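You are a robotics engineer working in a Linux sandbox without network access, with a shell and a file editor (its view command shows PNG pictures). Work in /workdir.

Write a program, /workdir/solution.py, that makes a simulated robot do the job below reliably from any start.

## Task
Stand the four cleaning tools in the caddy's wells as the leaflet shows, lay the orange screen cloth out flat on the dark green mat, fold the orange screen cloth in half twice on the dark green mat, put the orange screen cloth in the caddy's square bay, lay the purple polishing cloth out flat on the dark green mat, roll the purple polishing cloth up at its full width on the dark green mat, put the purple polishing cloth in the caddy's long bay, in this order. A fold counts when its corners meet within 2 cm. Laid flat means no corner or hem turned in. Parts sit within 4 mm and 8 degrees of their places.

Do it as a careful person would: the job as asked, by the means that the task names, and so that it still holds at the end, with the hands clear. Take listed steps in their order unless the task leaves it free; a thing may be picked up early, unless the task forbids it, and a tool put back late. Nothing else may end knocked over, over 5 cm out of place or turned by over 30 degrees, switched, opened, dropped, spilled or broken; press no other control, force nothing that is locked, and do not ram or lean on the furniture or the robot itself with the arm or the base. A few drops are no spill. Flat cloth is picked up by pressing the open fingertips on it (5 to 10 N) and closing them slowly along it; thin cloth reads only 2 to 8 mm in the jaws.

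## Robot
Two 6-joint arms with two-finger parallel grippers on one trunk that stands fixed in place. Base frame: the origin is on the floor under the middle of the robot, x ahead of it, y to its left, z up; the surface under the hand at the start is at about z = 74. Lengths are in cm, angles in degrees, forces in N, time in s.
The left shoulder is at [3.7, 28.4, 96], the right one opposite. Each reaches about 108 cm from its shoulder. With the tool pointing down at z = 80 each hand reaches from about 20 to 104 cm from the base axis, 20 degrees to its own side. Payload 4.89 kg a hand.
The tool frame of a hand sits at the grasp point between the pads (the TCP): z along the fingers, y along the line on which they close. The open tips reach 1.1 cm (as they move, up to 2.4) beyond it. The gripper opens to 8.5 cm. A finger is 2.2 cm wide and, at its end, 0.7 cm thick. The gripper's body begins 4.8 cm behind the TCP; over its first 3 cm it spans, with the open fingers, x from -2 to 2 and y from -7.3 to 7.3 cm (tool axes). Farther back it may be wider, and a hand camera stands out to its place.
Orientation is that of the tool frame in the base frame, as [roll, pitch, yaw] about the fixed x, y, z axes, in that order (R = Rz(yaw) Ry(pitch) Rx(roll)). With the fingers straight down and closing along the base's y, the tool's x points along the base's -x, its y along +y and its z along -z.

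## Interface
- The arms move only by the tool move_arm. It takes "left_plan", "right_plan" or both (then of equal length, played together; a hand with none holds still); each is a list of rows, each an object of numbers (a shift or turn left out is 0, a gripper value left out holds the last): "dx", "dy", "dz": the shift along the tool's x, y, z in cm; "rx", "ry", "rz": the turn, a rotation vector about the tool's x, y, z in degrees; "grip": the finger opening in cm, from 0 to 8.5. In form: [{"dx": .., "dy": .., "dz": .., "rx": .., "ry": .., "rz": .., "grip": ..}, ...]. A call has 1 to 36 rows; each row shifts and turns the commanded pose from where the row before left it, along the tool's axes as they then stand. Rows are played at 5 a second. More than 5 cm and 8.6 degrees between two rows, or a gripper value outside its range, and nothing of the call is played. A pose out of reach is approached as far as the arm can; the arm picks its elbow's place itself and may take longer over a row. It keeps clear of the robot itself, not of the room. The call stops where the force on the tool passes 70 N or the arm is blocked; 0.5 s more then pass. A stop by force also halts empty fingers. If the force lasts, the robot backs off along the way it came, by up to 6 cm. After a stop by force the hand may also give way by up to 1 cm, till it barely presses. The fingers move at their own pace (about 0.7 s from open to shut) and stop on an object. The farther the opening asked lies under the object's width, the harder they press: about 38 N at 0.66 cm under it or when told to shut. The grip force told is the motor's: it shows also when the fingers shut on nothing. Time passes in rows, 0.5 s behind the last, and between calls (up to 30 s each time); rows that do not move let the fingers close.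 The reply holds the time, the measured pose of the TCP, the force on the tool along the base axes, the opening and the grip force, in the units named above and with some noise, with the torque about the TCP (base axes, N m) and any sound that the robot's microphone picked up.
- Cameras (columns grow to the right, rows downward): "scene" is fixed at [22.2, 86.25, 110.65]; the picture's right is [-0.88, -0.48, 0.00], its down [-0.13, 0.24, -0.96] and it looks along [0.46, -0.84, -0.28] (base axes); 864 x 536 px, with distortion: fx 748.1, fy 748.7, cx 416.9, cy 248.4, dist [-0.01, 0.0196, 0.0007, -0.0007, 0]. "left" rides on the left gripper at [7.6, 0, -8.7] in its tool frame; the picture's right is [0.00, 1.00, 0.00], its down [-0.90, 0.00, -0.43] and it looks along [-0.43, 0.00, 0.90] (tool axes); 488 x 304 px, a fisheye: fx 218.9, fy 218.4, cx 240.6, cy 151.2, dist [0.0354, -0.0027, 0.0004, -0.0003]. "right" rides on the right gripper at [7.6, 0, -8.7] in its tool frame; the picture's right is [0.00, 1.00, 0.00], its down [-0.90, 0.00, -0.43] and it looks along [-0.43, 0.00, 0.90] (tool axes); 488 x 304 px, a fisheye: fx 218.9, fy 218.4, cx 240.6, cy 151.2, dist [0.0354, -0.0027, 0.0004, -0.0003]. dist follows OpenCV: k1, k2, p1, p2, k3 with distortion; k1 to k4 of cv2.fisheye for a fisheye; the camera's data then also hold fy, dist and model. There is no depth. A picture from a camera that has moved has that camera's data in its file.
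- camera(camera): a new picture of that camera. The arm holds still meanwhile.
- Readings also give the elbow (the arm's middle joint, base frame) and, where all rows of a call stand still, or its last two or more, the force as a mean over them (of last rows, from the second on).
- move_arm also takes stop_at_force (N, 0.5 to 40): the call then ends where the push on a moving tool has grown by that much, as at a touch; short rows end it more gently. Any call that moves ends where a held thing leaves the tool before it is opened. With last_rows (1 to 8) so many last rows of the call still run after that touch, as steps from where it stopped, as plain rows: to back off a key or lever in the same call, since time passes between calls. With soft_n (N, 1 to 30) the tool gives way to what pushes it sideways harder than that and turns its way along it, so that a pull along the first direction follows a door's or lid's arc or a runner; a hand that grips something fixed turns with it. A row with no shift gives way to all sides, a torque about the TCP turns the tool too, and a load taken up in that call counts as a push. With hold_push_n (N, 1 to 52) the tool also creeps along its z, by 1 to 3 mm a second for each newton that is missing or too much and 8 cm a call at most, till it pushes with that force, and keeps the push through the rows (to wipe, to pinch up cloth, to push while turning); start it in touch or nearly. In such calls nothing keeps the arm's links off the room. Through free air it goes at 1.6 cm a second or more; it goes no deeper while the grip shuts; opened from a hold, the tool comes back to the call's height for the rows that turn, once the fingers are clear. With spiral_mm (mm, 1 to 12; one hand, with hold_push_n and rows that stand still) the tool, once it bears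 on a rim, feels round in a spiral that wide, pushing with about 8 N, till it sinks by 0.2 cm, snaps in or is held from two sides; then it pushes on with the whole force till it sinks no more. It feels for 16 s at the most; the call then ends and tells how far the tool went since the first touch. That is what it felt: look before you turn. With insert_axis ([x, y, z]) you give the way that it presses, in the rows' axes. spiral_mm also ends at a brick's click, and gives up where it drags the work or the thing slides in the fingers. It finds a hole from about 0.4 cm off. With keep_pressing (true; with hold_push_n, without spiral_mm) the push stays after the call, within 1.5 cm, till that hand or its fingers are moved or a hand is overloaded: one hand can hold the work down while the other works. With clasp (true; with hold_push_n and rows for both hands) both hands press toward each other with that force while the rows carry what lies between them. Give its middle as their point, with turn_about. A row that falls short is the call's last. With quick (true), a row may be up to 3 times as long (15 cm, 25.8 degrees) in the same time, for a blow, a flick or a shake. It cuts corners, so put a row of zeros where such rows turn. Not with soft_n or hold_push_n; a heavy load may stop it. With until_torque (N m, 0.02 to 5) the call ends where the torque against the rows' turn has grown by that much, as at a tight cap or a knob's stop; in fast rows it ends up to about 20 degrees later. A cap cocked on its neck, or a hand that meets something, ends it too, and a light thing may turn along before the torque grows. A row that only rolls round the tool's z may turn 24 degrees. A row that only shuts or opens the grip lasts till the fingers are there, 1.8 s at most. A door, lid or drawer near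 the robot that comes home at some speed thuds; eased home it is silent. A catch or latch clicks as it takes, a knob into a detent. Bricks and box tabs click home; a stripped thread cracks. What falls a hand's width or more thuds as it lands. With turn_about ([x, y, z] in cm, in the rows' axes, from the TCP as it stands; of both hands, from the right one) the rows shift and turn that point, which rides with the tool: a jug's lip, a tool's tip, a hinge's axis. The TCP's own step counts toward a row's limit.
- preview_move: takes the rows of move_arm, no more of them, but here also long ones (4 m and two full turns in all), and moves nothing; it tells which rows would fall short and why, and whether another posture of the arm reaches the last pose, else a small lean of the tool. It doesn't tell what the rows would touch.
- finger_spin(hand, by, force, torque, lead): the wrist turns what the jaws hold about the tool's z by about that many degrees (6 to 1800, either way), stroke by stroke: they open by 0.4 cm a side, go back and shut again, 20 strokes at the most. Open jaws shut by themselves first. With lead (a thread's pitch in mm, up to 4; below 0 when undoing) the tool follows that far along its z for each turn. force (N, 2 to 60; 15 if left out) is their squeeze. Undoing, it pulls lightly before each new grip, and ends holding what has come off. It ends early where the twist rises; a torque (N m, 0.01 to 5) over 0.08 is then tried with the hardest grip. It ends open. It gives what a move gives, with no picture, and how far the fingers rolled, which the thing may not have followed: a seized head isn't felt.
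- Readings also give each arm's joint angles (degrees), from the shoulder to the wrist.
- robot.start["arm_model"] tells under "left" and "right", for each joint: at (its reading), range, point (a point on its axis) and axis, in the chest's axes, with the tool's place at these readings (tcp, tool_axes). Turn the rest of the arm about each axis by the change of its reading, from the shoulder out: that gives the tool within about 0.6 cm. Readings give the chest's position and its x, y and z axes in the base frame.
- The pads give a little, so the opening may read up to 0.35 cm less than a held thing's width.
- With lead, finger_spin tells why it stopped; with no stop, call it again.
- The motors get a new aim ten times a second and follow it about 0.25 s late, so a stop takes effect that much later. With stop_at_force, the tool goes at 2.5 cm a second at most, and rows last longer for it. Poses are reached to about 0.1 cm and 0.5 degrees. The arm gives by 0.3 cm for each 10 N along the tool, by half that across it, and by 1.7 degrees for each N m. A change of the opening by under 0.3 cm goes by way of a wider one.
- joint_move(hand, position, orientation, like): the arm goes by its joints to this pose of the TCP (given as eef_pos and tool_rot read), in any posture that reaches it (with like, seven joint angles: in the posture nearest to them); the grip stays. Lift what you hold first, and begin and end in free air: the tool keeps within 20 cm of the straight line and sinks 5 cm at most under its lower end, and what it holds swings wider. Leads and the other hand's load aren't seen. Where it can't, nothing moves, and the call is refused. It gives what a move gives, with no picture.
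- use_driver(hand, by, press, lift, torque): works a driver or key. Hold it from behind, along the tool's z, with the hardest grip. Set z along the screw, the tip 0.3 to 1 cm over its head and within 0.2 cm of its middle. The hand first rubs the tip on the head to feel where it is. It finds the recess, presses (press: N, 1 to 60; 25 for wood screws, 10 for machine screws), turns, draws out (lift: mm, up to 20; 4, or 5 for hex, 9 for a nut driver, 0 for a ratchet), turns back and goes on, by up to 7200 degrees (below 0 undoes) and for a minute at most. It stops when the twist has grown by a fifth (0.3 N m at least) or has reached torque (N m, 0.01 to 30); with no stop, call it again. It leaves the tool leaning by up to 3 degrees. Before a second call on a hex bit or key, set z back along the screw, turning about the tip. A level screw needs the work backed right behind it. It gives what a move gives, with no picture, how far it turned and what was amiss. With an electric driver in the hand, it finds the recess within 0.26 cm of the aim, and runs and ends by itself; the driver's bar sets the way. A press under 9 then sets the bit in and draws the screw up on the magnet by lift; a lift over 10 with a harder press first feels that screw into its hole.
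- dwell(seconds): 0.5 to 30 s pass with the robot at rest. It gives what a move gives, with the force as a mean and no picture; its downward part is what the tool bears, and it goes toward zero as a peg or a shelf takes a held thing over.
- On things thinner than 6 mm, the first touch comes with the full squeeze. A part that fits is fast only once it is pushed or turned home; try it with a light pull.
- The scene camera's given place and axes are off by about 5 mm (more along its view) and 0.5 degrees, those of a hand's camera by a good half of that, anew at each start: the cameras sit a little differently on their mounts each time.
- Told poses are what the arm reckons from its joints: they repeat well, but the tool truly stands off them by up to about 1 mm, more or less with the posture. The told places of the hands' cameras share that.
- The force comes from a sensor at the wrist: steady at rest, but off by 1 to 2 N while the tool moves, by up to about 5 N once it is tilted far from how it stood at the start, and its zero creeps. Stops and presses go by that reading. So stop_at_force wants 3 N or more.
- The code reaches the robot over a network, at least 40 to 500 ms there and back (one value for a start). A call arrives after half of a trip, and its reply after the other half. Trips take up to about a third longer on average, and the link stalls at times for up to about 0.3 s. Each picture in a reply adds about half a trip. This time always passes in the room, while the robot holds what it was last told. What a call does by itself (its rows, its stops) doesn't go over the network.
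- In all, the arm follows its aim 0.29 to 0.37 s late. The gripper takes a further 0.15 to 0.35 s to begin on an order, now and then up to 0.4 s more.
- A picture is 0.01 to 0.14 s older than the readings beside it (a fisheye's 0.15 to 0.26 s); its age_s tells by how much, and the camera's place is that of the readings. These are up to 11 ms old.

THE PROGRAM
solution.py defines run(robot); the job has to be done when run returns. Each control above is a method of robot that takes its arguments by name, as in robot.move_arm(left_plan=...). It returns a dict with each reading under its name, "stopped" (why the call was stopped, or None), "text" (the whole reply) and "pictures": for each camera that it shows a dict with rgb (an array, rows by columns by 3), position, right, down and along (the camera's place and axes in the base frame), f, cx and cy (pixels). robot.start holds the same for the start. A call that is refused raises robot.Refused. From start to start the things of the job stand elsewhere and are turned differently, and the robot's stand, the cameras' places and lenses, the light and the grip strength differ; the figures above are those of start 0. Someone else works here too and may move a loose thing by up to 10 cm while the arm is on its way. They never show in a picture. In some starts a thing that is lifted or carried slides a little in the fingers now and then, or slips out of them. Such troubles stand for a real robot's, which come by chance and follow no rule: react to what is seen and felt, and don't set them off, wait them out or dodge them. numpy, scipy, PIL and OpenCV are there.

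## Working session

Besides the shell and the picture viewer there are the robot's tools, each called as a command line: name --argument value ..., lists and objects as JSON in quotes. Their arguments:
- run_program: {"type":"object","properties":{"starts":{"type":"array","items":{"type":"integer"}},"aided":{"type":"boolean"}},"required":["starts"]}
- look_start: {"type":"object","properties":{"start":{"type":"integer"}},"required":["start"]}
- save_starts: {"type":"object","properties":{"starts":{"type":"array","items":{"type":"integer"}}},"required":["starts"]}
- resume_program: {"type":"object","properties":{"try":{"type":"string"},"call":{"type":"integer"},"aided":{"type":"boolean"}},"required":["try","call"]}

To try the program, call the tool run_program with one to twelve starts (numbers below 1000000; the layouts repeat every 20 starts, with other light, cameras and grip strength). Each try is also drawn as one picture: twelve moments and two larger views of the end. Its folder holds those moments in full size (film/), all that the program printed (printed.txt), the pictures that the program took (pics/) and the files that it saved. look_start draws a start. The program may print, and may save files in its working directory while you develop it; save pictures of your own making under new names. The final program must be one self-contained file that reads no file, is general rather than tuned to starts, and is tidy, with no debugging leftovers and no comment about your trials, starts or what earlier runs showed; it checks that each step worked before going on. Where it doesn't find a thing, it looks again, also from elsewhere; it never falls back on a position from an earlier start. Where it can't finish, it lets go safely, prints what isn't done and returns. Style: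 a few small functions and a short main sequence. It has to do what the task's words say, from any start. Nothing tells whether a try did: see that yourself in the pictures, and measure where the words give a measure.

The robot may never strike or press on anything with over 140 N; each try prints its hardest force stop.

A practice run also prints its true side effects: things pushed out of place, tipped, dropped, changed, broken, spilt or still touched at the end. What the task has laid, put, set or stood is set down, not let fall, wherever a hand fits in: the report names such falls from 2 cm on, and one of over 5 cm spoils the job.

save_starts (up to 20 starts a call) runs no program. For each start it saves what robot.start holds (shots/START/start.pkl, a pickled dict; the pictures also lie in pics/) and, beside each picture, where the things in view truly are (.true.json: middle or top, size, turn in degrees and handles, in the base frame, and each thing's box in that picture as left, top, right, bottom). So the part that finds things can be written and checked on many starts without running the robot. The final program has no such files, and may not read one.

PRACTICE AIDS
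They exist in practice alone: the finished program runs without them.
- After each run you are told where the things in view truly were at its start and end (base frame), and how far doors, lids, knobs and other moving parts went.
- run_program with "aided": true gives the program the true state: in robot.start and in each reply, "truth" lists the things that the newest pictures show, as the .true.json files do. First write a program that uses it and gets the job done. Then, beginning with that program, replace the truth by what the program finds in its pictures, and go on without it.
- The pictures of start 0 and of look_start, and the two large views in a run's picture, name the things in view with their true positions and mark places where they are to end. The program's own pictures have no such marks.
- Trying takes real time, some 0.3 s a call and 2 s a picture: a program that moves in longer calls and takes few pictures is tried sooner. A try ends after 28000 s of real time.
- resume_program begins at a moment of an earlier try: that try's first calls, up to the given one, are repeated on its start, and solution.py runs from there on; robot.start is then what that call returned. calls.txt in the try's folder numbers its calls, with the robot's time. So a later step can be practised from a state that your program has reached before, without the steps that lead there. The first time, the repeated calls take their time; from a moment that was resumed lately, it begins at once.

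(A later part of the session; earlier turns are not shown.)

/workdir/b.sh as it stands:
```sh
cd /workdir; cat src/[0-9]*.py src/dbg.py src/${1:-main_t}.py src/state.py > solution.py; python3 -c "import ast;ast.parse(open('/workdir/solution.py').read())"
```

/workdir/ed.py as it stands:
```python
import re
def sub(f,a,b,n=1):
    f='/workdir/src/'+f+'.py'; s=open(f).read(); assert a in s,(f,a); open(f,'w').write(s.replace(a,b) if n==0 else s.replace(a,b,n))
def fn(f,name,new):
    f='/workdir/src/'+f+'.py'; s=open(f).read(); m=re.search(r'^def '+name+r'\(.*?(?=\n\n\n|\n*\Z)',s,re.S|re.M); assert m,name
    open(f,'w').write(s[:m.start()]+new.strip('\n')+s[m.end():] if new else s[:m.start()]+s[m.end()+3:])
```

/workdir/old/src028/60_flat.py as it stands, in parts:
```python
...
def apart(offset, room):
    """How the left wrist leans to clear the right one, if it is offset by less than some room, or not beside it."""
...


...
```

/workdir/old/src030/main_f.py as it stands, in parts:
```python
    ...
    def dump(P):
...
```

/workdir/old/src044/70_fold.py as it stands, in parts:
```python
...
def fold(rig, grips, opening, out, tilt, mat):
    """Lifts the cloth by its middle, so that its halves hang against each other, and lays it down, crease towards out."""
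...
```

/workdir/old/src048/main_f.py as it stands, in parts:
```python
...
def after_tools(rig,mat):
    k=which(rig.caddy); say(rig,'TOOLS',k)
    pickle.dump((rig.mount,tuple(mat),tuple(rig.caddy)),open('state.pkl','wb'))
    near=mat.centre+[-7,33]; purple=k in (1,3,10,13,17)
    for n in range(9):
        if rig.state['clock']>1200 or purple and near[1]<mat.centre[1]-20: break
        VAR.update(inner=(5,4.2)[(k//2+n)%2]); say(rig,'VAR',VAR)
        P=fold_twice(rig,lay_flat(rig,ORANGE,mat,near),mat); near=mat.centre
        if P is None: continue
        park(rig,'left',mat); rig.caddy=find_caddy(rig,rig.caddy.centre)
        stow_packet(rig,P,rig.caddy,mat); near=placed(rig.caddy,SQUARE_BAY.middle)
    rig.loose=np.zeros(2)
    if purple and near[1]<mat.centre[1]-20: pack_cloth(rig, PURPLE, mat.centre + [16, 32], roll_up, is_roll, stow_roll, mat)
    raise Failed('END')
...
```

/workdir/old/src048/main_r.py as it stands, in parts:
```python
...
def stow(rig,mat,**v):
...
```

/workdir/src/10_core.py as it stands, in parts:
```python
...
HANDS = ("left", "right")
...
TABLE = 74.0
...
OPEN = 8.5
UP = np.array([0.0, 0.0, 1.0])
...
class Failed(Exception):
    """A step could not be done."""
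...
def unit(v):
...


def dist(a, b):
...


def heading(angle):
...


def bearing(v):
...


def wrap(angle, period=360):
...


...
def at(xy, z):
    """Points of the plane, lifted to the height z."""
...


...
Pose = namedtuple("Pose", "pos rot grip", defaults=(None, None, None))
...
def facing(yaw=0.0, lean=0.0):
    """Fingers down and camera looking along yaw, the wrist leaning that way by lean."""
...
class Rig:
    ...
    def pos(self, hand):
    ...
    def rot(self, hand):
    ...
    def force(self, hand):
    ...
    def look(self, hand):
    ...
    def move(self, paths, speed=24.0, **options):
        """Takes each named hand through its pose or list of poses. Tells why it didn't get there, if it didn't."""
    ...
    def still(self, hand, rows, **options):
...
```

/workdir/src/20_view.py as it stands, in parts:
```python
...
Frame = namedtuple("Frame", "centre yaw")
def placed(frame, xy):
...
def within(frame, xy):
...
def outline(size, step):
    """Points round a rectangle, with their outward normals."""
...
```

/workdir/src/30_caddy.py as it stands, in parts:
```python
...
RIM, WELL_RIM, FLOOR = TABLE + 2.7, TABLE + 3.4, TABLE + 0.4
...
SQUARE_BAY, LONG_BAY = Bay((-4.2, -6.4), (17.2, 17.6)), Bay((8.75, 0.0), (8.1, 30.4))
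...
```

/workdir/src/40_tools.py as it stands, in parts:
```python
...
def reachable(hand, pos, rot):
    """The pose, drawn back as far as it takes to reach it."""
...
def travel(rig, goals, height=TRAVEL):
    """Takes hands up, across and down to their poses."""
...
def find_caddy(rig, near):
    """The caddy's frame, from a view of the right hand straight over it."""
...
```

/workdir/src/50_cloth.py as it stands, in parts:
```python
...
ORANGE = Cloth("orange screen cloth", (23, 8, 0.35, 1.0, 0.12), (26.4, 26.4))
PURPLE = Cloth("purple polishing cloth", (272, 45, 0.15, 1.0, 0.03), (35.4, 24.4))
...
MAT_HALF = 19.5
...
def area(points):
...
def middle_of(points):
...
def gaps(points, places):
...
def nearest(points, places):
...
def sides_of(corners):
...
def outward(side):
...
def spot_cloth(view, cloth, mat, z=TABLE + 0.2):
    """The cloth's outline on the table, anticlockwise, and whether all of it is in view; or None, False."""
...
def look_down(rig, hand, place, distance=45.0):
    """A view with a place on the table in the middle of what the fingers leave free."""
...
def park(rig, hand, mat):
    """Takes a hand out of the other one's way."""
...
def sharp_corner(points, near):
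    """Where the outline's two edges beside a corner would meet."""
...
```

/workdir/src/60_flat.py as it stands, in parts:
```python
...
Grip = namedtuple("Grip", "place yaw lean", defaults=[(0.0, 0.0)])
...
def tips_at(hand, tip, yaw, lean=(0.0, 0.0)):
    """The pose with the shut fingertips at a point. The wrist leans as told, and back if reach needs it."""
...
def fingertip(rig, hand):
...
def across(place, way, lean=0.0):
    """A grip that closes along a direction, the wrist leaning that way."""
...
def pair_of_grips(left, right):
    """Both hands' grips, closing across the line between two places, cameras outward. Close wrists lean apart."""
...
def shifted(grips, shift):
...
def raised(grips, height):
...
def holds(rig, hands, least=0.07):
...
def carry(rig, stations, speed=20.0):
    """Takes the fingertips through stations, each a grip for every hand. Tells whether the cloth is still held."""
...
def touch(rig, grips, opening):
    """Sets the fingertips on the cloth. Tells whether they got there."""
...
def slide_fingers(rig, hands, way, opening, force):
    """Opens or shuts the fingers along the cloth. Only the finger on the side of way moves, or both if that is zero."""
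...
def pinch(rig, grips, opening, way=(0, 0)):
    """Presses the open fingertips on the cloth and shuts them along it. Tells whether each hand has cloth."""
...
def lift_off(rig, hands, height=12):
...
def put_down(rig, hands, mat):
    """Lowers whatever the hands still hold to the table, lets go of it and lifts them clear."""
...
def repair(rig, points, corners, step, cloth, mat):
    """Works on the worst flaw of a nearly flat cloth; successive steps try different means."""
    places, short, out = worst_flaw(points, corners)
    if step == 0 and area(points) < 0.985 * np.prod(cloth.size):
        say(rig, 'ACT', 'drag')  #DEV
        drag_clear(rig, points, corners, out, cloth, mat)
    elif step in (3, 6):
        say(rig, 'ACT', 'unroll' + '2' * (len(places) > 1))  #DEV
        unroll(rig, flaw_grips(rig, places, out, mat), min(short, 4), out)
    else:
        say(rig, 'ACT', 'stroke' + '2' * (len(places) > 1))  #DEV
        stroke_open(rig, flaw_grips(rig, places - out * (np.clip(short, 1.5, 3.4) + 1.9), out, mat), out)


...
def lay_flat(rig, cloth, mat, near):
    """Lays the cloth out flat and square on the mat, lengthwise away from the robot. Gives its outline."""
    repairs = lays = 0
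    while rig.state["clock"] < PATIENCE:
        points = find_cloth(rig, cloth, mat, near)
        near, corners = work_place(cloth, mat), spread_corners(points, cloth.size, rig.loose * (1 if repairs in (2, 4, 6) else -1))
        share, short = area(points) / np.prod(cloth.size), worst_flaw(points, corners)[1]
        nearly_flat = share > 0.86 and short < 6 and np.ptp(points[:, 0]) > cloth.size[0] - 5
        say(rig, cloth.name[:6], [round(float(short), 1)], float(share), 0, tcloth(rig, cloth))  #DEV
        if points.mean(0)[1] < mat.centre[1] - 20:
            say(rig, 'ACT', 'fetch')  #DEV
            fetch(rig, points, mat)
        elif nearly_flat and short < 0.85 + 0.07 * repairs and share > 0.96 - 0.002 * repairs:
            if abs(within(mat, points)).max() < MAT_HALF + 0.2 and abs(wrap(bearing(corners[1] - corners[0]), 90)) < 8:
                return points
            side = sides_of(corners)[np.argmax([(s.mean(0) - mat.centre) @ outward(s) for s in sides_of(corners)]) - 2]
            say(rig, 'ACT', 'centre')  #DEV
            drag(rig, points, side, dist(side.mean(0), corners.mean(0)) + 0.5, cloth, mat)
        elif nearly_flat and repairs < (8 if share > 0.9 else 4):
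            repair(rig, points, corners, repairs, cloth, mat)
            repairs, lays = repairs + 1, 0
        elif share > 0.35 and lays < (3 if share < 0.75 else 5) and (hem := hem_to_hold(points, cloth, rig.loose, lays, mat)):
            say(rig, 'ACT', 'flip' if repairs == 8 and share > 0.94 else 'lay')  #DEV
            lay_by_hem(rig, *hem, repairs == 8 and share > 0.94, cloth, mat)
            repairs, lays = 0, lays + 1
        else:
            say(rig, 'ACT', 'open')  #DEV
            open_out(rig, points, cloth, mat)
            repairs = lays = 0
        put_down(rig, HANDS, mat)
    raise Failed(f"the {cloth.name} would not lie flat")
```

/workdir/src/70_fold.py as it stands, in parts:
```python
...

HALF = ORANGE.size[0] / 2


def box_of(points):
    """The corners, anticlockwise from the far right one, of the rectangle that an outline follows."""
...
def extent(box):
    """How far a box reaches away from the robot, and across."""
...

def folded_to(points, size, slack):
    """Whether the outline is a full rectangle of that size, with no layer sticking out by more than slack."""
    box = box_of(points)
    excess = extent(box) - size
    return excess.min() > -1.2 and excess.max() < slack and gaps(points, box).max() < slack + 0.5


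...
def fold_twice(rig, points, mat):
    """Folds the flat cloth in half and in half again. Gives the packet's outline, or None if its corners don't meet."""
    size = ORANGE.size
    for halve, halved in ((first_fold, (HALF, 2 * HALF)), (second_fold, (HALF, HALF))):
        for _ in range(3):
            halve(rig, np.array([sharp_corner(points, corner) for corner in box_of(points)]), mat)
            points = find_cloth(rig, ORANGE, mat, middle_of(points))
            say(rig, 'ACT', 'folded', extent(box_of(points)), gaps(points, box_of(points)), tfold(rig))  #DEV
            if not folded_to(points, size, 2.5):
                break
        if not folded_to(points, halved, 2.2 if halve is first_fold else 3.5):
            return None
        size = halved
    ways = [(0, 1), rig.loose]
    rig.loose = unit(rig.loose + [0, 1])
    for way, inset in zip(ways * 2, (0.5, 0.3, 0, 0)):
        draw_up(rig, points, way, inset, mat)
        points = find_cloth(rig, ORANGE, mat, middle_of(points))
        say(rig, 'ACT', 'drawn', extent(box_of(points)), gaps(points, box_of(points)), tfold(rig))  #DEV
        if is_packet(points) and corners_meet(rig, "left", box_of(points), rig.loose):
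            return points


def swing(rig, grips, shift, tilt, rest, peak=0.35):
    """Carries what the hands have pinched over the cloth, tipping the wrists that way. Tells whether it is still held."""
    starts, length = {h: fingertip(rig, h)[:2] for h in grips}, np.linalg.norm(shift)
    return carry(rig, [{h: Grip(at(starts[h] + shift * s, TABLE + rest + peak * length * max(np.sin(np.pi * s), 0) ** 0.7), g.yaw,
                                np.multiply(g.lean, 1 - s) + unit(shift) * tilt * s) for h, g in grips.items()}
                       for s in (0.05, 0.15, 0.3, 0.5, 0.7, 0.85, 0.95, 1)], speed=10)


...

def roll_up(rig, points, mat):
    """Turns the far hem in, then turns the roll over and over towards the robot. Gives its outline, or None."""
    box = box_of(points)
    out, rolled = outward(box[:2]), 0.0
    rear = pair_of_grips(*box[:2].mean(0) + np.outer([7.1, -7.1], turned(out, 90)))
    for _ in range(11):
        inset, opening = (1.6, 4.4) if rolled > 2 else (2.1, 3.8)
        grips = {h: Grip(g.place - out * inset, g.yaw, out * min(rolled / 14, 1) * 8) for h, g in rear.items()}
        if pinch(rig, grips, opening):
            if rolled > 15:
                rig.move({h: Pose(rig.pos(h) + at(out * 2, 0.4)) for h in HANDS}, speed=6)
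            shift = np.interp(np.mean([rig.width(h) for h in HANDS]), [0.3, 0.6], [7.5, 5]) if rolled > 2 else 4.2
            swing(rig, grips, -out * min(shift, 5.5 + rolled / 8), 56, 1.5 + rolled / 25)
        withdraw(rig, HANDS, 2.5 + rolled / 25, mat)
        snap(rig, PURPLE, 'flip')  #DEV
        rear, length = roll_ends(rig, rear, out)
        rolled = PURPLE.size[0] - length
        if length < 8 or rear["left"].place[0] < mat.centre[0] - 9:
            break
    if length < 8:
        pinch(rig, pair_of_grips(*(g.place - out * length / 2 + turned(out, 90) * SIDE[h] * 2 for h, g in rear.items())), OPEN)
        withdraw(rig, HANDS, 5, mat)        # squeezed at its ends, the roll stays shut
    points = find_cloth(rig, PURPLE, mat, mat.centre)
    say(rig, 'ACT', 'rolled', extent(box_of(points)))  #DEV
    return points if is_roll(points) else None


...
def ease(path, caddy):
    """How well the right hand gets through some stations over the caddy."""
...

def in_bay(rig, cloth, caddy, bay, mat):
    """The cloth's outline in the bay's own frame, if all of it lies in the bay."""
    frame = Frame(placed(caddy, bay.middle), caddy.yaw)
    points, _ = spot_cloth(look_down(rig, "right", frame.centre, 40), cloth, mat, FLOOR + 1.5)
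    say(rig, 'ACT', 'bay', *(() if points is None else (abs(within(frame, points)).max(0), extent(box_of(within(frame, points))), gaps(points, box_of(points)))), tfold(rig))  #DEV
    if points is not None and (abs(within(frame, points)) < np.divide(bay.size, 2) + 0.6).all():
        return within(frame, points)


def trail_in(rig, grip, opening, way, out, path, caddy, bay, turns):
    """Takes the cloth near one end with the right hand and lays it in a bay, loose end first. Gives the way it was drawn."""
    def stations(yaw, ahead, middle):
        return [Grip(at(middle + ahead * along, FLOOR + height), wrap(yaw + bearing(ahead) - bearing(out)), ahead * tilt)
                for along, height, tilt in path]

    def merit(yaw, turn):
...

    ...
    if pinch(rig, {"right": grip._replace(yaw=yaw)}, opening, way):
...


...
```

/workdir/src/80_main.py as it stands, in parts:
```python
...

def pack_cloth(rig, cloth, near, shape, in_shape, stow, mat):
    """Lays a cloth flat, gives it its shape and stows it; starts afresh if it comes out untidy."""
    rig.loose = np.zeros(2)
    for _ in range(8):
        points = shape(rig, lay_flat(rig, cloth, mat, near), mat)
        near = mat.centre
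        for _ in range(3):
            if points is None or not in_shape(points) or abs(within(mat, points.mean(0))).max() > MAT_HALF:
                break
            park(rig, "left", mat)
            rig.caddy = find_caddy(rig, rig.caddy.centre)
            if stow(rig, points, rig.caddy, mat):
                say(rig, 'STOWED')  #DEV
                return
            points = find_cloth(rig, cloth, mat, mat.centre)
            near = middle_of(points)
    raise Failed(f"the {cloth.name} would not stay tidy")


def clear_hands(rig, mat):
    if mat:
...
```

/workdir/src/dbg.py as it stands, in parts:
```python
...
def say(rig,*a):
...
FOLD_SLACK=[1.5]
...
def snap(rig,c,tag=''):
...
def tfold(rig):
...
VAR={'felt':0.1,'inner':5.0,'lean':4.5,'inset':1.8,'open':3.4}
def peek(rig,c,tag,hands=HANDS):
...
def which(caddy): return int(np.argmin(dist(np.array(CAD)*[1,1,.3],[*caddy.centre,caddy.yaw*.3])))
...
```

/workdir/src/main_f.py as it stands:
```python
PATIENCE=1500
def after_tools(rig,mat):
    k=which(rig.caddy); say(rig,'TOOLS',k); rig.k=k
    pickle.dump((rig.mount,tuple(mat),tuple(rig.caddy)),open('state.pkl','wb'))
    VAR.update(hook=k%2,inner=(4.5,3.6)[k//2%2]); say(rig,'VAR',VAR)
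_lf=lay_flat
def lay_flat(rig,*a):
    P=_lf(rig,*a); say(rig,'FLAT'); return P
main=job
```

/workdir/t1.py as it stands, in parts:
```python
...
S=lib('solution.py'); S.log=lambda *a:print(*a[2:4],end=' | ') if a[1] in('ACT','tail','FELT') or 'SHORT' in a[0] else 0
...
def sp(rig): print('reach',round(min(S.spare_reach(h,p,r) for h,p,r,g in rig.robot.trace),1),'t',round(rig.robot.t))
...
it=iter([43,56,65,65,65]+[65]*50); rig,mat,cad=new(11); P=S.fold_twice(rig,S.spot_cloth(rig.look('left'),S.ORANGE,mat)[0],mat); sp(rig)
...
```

```bash
cd /workdir && python3 - <<'E'
from ed import *
sub('60_flat',"elif step in (3, 6):","elif step == 3:")
sub('60_flat',"repairs in (2, 4, 6)","repairs in (2, 4)")
sub('60_flat',"0.85 + 0.07 * repairs and share > 0.96 - 0.002 * repairs","0.85 + 0.08 * repairs and share > 0.96 - 0.002 * repairs")
sub('60_flat',"repairs < (8 if share > 0.9 else 4)","repairs < (5 if share > 0.935 else 3)")
sub('60_flat',"'flip' if repairs == 8 and","'flip' if repairs == 5 and")
sub('60_flat',"*hem, repairs == 8 and","*hem, repairs == 5 and")
fn('50_cloth','find_cloth','''def shed(rig, mat):
    """Works each hand's fingers low over the mat, in case cloth clings to them."""
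    for hand, other in permutations(HANDS):
        park(rig, other, mat)
        travel(rig, {hand: reachable(hand, at(mat.centre, TABLE + 9), facing())}, TABLE + 35)
        rig.move({hand: [Pose(grip=opening) for opening in (6, 4, 2, 2, 2, 4, 6, 6)]})


def find_cloth(rig, cloth, mat, near):
    """The outline of the whole cloth, seen from above it."""
    rig.cloth = cloth.name  #DEV
    for count, place in enumerate([near, *(mat.centre + shift for shift in ((0, 0), (5, 32), (0, -35)))] * 2):
        if count == 4:
            shed(rig, mat)
        for distance in cloth.size[0] + np.array([11, 11, 19]):
            hand, other = HANDS if place[1] > mat.centre[1] - 20 else HANDS[::-1]
            park(rig, other, mat)
            points, whole = spot_cloth(look_down(rig, hand, place, distance), cloth, mat)
            if points is None or not 60 < area(points) < 1.3 * np.prod(cloth.size):
                break
            if whole and dist(middle_of(points), place) < 12:
                return points
            place = middle_of(points)
    raise Failed(f"the {cloth.name} was not found")
''')
s=open('src/70_fold.py').read()
a=s.index('def folded_to'); b=s.index('def swing')
s=s[:a]+'''def corners_of(points):
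    return np.array([sharp_corner(points, corner) for corner in box_of(points)])


def folded_to(points, size, slack, notch):
    """Whether the outline is a rectangle of that size: nothing sticks out by over slack, no corner lacks more than notch."""
    box = box_of(points)
    excess = extent(box) - size
    return excess.min() > -1.2 and excess.max() < slack and gaps(points, box).max() < notch


def is_packet(points, leeway):
    return folded_to(points, (HALF, HALF), 1.5 + leeway, 2.7 + leeway)


def is_roll(points, leeway):
    thickness, width = extent(box_of(points))
    return thickness < 8.2 + leeway and abs(width - PURPLE.size[1] - 1) < 3.2 + leeway


def withdraw(rig, hands, opening, mat, way=(0, 0)):
    """Opens the fingers as they rise, only the one on the side of way if that is given, and draws them out of the cloth."""
    if max(fingertip(rig, h)[2] for h in hands) > TABLE + 5:
        return put_down(rig, hands, mat)
    rig.move({h: [Pose(rig.pos(h) + at(way, 0.7) * opening / 2, grip=opening), Pose(), Pose(),
                  Pose(rig.pos(h) + at(way, 1) * opening / 2 + rig.rot(h).apply([0, 0, -3.5]))] for h in hands}, speed=6)
    lift_off(rig, hands, 8)


def feel_height(rig, hand, grip):
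    """The height at which the shut fingertips press lightly on the cloth."""
    def pose(height):
        return tips_at(hand, at(grip.place, height), grip.yaw)._replace(grip=0)

    height = max(fingertip(rig, hand)[2], FLOOR + 2.2)
    rig.move({hand: [Pose(rig.pos(hand) + UP * (height - fingertip(rig, hand)[2])), pose(min(height, FLOOR + 15)), pose(FLOOR + 2.2)]})
    rig.move({hand: pose(TABLE - 0.5)}, speed=1.5, stop_at_force=3)
    rig.feel = [round(float(fingertip(rig, hand)[2] - TABLE), 2), round(float(rig.force(hand)[2]), 1)]  #DEV
    rig.still(hand, 5, hold_push_n=4)
    rig.feel += [round(float(fingertip(rig, hand)[2] - TABLE), 2), round(float(rig.force(hand)[2]), 1), np.round(fingertip(rig, hand)[:2], 2).tolist()]  #DEV
    return fingertip(rig, hand)[2]


def corner_gap(rig, hand, box, loose, ground):
    """Pats the packet's loose corner down. The more it thins out towards its tip, the farther the cloth's corners lie apart."""
    corner = box[np.argmax(box @ loose)]
    inward = unit(box.mean(0) - corner)
    yaw = wrap(bearing(inward) + 90, 180)
    if hand == "right":
        yaw = max(wrap(yaw + np.arange(0, 360, 90)),
                  key=lambda y: ease([Grip(at(corner + inward, FLOOR), y)], rig.caddy) - abs(wrap(y - yaw, 180)) / 200)
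    heights = []
    for depth in (4.5, 2.4, 1.5, 0.9):
        heights.append(feel_height(rig, hand, Grip(corner + inward * depth, yaw)) - ground)
        say(rig, 'FEEL', depth, float(yaw), rig.feel)  #DEV
    lift_off(rig, [hand])
    gap = 1.25 + 9 * (np.clip(heights[0], *FOUR_LAYERS) - np.minimum.accumulate(heights[1:])[1:].mean())
    peek(rig, ORANGE, 'felt', [hand])  #DEV
    say(rig, 'FELT', np.array([0, gap]), tfold(rig))  #DEV
    return gap


def first_fold(rig, points, mat):
    """Lifts the cloth by its middle, so that its halves hang against each other, and trails it down again."""
    corners = corners_of(points)
    sides = sides_of(corners)
    # Of a skewed cloth, the half that leans left goes on top: the second fold then evens the skew out.
    out = outward(sides[0 if dist(corners[0], corners[2]) > dist(corners[1], corners[3]) else 2])
    crease, rig.loose = (sides[0][::-1] + sides[2]) / 2 - out * 0.25, -out
    line = unit(crease[1] - crease[0])
    grips = pair_of_grips(*crease + np.outer((nearest(points, crease) - crease) @ line + [VAR['inset'], -VAR['inset']], line))
    if pinch(rig, grips, 3.4):
        way = ((0, 14), (-16, 13), (-6, 9.5), (0.5, 5.5), (4, 2.5), (5.5, 1))
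        carry(rig, [raised(shifted(grips, out * ahead), height) for ahead, height in way], speed=10)
    withdraw(rig, HANDS, 3, mat)


def second_fold(rig, points, mat):
    """Sweeps both layers of the halved cloth's right end into the left hand and lays them on its left end."""
    _, left, _, right = sides_of(corners_of(points) - rig.loose * 0.6)
    out, depth = outward(right), 4.6
    grip = across(right.mean(0) + out * (0.8 - depth) / 2, out, 2.4)
    if pinch(rig, {"left": grip}, depth + 0.8, out) and holds(rig, ["left"], 0.26):
        start, goal = fingertip(rig, "left")[:2], left.mean(0) - outward(left) * (depth + 0.3) + rig.loose * 0.1
        carry(rig, [{"left": Grip(at(start + (goal - start) * s, TABLE + height), grip.yaw, -out * 60 * s)}
                    for s, height in ((0, 1.5), (0.15, 5.4), (0.4, 9), (0.65, 9), (0.95, 4.3), (1, 1.2))], speed=8)
    withdraw(rig, ["left"], 3, mat)


def draw_up(rig, points, mat):
    """Stands one finger at the packet's left edge, by the loose corner; the other one slides up the layers that fall short."""
    box = box_of(points)
    corner, left = box[np.argmax(box @ rig.loose)], sides_of(box)[1]
    edge, out = nearest(points, corner + unit(left.mean(0) - corner) * 3.2), outward(left)
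    if touch(rig, {"left": across(edge - out * 3.25, out, 3.5)}, 5.5):
        slide_fingers(rig, ["left"], -out, 2.5, 7)
    withdraw(rig, ["left"], 3.5, mat)


def halve(rig, points, fold, size, mat):
    """Makes a fold, and tries it again if the cloth has kept its size. Gives the new outline."""
    for _ in range(3):
        fold(rig, points, mat)
        points = find_cloth(rig, ORANGE, mat, middle_of(points))
        say(rig, 'ACT', 'folded', extent(box_of(points)), gaps(points, box_of(points)), tfold(rig))  #DEV
        if not folded_to(points, size, 2.5, 3):
            break
    return points


def fold_twice(rig, points, leeway, mat):
    """Folds the flat cloth in half and in half again. Gives the packet's outline, or None if its corners don't meet."""
    points = halve(rig, points, first_fold, ORANGE.size, mat)
    if not folded_to(points, (HALF, 2 * HALF), 1.6 + leeway, 1.25 + leeway):
        return None
    points = halve(rig, points, second_fold, (HALF, 2 * HALF), mat)
    rig.loose = unit(rig.loose + [0, 1])
    for drawn in (False, True):
        if is_packet(points, leeway) and corner_gap(rig, "left", box_of(points), rig.loose, TABLE) < MEET + leeway / 2:
            return points
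        if drawn or not is_packet(points, 2):
            return None
        draw_up(rig, points, mat)
        points = find_cloth(rig, ORANGE, mat, middle_of(points))
        say(rig, 'ACT', 'drawn', extent(box_of(points)), gaps(points, box_of(points)), tfold(rig))  #DEV


'''+s[b:]
s=s.replace("HALF = ORANGE.size[0] / 2\n","HALF = ORANGE.size[0] / 2\nMEET = 2.0                   # how near a fold's corners must lie\nFOUR_LAYERS = (0.4, 0.48)    # how thick the twice-folded cloth feels\n")
s=s.replace("def roll_up(rig, points, mat):","def roll_up(rig, points, leeway, mat):").replace("return points if is_roll(points) else None","return points if is_roll(points, leeway) else None")
a=s.index('def trail_in')
s=s[:a]+'''def trail_in(rig, grip, opening, way, out, path, bay, turns):
    """Takes the cloth near one end and lays it in a bay, loose end first. Gives the way it was drawn, or zero if it got away."""
    def stations(yaw, turn):
        ahead = heading(rig.caddy.yaw + turn)
        return [Grip(at(placed(rig.caddy, bay.middle) + ahead * along, FLOOR + height), wrap(yaw + bearing(ahead) - bearing(out)),
                     ahead * tilt) for along, height, tilt in path]

    yaw, turn = max(((wrap(grip.yaw + flip), turn) for flip in (0, 180) for turn in turns),
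                    key=lambda option: ease(stations(*option), rig.caddy) - max(abs(option[0] - 25) - 135, 0) / 20)
    if pinch(rig, {"right": grip._replace(yaw=yaw)}, opening, way):
        start, height, down = fingertip(rig, "right")[:2], path[0][1], stations(yaw, turn)
        up = [Grip(at(start, FLOOR + 2), yaw), Grip(at(start - out * height / 5, FLOOR + height), yaw)]
        if carry(rig, [{"right": g} for g in up + down[:1]], speed=12):
            snap(rig, ORANGE if bay is SQUARE_BAY else PURPLE, 'over')  #DEV
            carry(rig, [{"right": g} for g in down], speed=7)
            if fingertip(rig, "right")[2] < FLOOR + 3:
                return heading(rig.caddy.yaw + turn)
    return np.zeros(2)


def stow_packet(rig, points, leeway, mat):
    """Takes the folded cloth by its four corners and draws it over the rim into the square bay. Tells whether it lies there."""
    box, depth = box_of(points), VAR['inner']
    out = unit(box[np.argmax(box @ rig.loose)] - box.mean(0))
    corner = box.mean(0) + out * ((points - box.mean(0)) @ out).max()
    grip = across(corner + out * (0.8 - depth) / 2, out, VAR['lean'])      # so leaning, the outer finger reaches the lowest layer
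    path = [(along, height, 0) for along, height in
            ((-17, 29), (-17, 15.5), (-10, 13.5), (-4, 11), (1, 7), (4.7, 3.5), (11.5 - depth, 1.5), (11.1 - depth, 0.8), (8.8 - depth, 0.7))]
    ahead = trail_in(rig, grip, depth + 0.8, out, out, path, SQUARE_BAY, (45, 135))
    say(rig, 'AHEAD', float(bearing(ahead))); snap(rig, ORANGE, 'landed')  #DEV
    withdraw(rig, ["right"], 3.5, mat, ahead)
    points = in_bay(rig, ORANGE, SQUARE_BAY, mat)
    if points is None or not ahead.any() or not is_packet(points, leeway):
        return False
    return corner_gap(rig, "right", placed(rig.caddy, box_of(points) + SQUARE_BAY.middle), ahead, FLOOR) < MEET + leeway


def stow_roll(rig, points, leeway, mat):
    """Takes the roll near one end and lays it along the long bay. Tells whether it lies there."""
    box = box_of(points)
    out, path = unit(box[0] - box[1]), ((-9, 37, -20), (-9, 23, -20), (-4, 17.5, -20), (6.5, 7.7, -15), (10, 0.8, 0))
    ahead = trail_in(rig, Grip(box.mean(0) + out * 9.5, bearing(out)), OPEN, (0, 0), out, path, LONG_BAY, (90, -90))
    withdraw(rig, ["right"], 5, mat)
    snap(rig, PURPLE, 'set')  #DEV
    points = in_bay(rig, PURPLE, LONG_BAY, mat)
    return points is not None and ahead.any() and is_roll(points, leeway)


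'''
s=s.replace('''def in_bay(rig, cloth, caddy, bay, mat):''','''def in_bay(rig, cloth, bay, mat):''').replace("frame = Frame(placed(caddy, bay.middle), caddy.yaw)","frame = Frame(placed(rig.caddy, bay.middle), rig.caddy.yaw)")
open('src/70_fold.py','w').write(s)
fn('80_main','pack_cloth','''def pack_cloth(rig, cloth, near, shape, in_shape, stow, mat):
    """Lays a cloth flat, gives it its shape and stows it. Starts afresh if it comes out untidy, in the end with some leeway."""
    rig.loose, begun = np.zeros(2), rig.state["clock"]
    while True:
        points = lay_flat(rig, cloth, mat, near)
        leeway = np.interp(rig.state["clock"] - begun, [1400, 2400, 3400], [0, 0.3, 1.5])
        leeway = VAR.get('leeway', leeway)  #DEV
        points, near = shape(rig, points, leeway, mat), mat.centre
        for _ in range(3):
            if points is None or not in_shape(points, leeway) or abs(within(mat, points.mean(0))).max() > MAT_HALF:
                break
            park(rig, "left", mat)
            rig.caddy = find_caddy(rig, rig.caddy.centre)
            if stow(rig, points, leeway, mat):
                say(rig, 'STOWED')  #DEV
                print(f"The {cloth.name} is in its bay" + (f", though perhaps out of true by {leeway:.1f} cm." if leeway > 0.05 else "."))
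                return
            points = find_cloth(rig, cloth, mat, mat.centre)
            near = middle_of(points)
''')
open('src/main_f.py','w').write('''PATIENCE=1250
def after_tools(rig,mat):
    k=which(rig.caddy); say(rig,'TOOLS',k); rig.k=k
    pickle.dump((rig.mount,tuple(mat),tuple(rig.caddy)),open('state.pkl','wb'))
    VAR.update(inset=(1.3,2.2)[k%2],inner=(4.6,5.8)[k//2%2],lean=(4.8,4.1)[k//2%2],leeway=1.0); say(rig,'VAR',VAR)
_lf=lay_flat
def lay_flat(rig,*a):
    P=_lf(rig,*a); say(rig,'FLAT'); return P
_sp=stow_packet
def stow_packet(rig,*a):
    _sp(rig,*a); return False
main=job
''')
E
sh b.sh main_f; cat t1.py
```

```text
from dev import *
from fake import Fake
import itertools
S=lib('solution.py'); S.log=lambda *a:print(*a[2:4],end=' | ') if a[1] in('ACT','tail','FELT') or 'SHORT' in a[0] else 0
S.snap=S.peek=lambda *a:0; S.FOLD_SLACK[0]=99
def new(k):
    rig,mat,cad=S.resume(Fake(),k); rig.caddy=cad; return rig,mat,cad
def sp(rig): print('reach',round(min(S.spare_reach(h,p,r) for h,p,r,g in rig.robot.trace),1),'t',round(rig.robot.t))
L=looks('runs/013_start8'); rig,mat,cad=new(8); it=iter([35,37,37,39,39,39,39,41,42,43,46,47,48,48,48]+[48]*50)
S.Rig.look=lambda self,h: None if h=='scene' else view(S,L[next(it)])
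P=S.lay_flat(rig,S.ORANGE,mat,mat.centre+[-7,30]); sp(rig)
L=looks('runs/030_start10'); it=iter([40]*9); rig,mat,cad=new(8); Q=S.spot_cloth(rig.look('left'),S.ORANGE,S.Frame(np.array([55,0]),0))[0]
S.lay_by_hem(rig,*S.hem_to_hold(Q,S.ORANGE,rig.loose,0,mat),True,S.ORANGE,mat)
for k in range(4): S.repair(rig,Q,S.spread_corners(Q,S.ORANGE.size),k,S.ORANGE,mat)
sp(rig)
L=looks('runs/030_start11')
it=iter([43,56,65,65,65]+[65]*50); rig,mat,cad=new(11); P=S.fold_twice(rig,S.spot_cloth(rig.look('left'),S.ORANGE,mat)[0],mat); sp(rig)
ib=S.in_bay; S.in_bay=lambda *a:P-P.mean(0)
for k,v in zip((0,8,11),'FGK'):
    rig,_,cad=new(k); rig.loose=np.array([.7,.7]); S.stow_packet(rig,P,cad,mat); sp(rig)
S.in_bay=ib
S.stow_roll(rig,P,cad,mat); S.fetch(rig,P-P.mean(0)+S.placed(cad,S.SQUARE_BAY.middle),mat); S.clear_hands(rig,mat); sp(rig)
for d in (0,170): S.raise_fallen(rig,S.TOOLS[2],S.lying(S.TOOLS[2],cad.centre,d),mat,cad,S.standing_tools(cad)[:3]); sp(rig)
L=looks('runs/013_start0'); it=iter([52]*60); rig,mat,cad=new(0)
S.roll_up(rig,S.find_cloth(rig,S.PURPLE,mat,mat.centre),mat); sp(rig)
```

```bash
cd /workdir && python3 - <<'E'
from ed import *
sub('80_main',"points = find_cloth(rig, cloth, mat, mat.centre)\n            near","points = find_cloth(rig, cloth, mat, rig.caddy.centre)\n            near")
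s=open('t1.py').read()
s=s.replace("S.FOLD_SLACK[0]=99","S.MEET=-99").replace("S.ORANGE,mat)[0],mat); sp(rig)","S.ORANGE,mat)[0],9,mat); sp(rig); P=S.spot_cloth(rig.look('left'),S.ORANGE,mat)[0]; S.shed(rig,mat); sp(rig)").replace("stow_packet(rig,P,cad,mat)","stow_packet(rig,P,9,mat)").replace("stow_roll(rig,P,cad,mat)","stow_roll(rig,P,0,mat)").replace("mat.centre),mat); sp","mat.centre),0,mat); sp")
open('t1.py','w').write(s)
E
cat old/src057/state.py >> src/state.py; sh b.sh main_f; python3 t1.py 2>&1 | cut -c1-200
```

```text
open | hang 18.0 | 37.81  | lay | lay | lay | open | hang 18.0 | 34.86  | drag | stroke2 | stroke2 | reach 5.1 t 299
drag | stroke2 | stroke2 | unroll2 | reach -2.5 t 82
folded [13.53, 27.04] | folded [13.85, 13.97] | [0.0, 9.35]  | drawn [13.85, 13.97] | [0.0, 9.35]  | reach 3.2 t 110
reach -1.4 t 126
[0.0, 12.95]  | reach 0.5 t 58
[0.0, 12.95]  | reach 0.5 t 57
[0.0, 12.95]  | reach 0.5 t 56
bay [85.33, 45.35] | reach 0.3 t 115
reach 0.3 t 124
reach 0.3 t 131
rolled [35.79, 24.67] | reach 6.1 t 192
```

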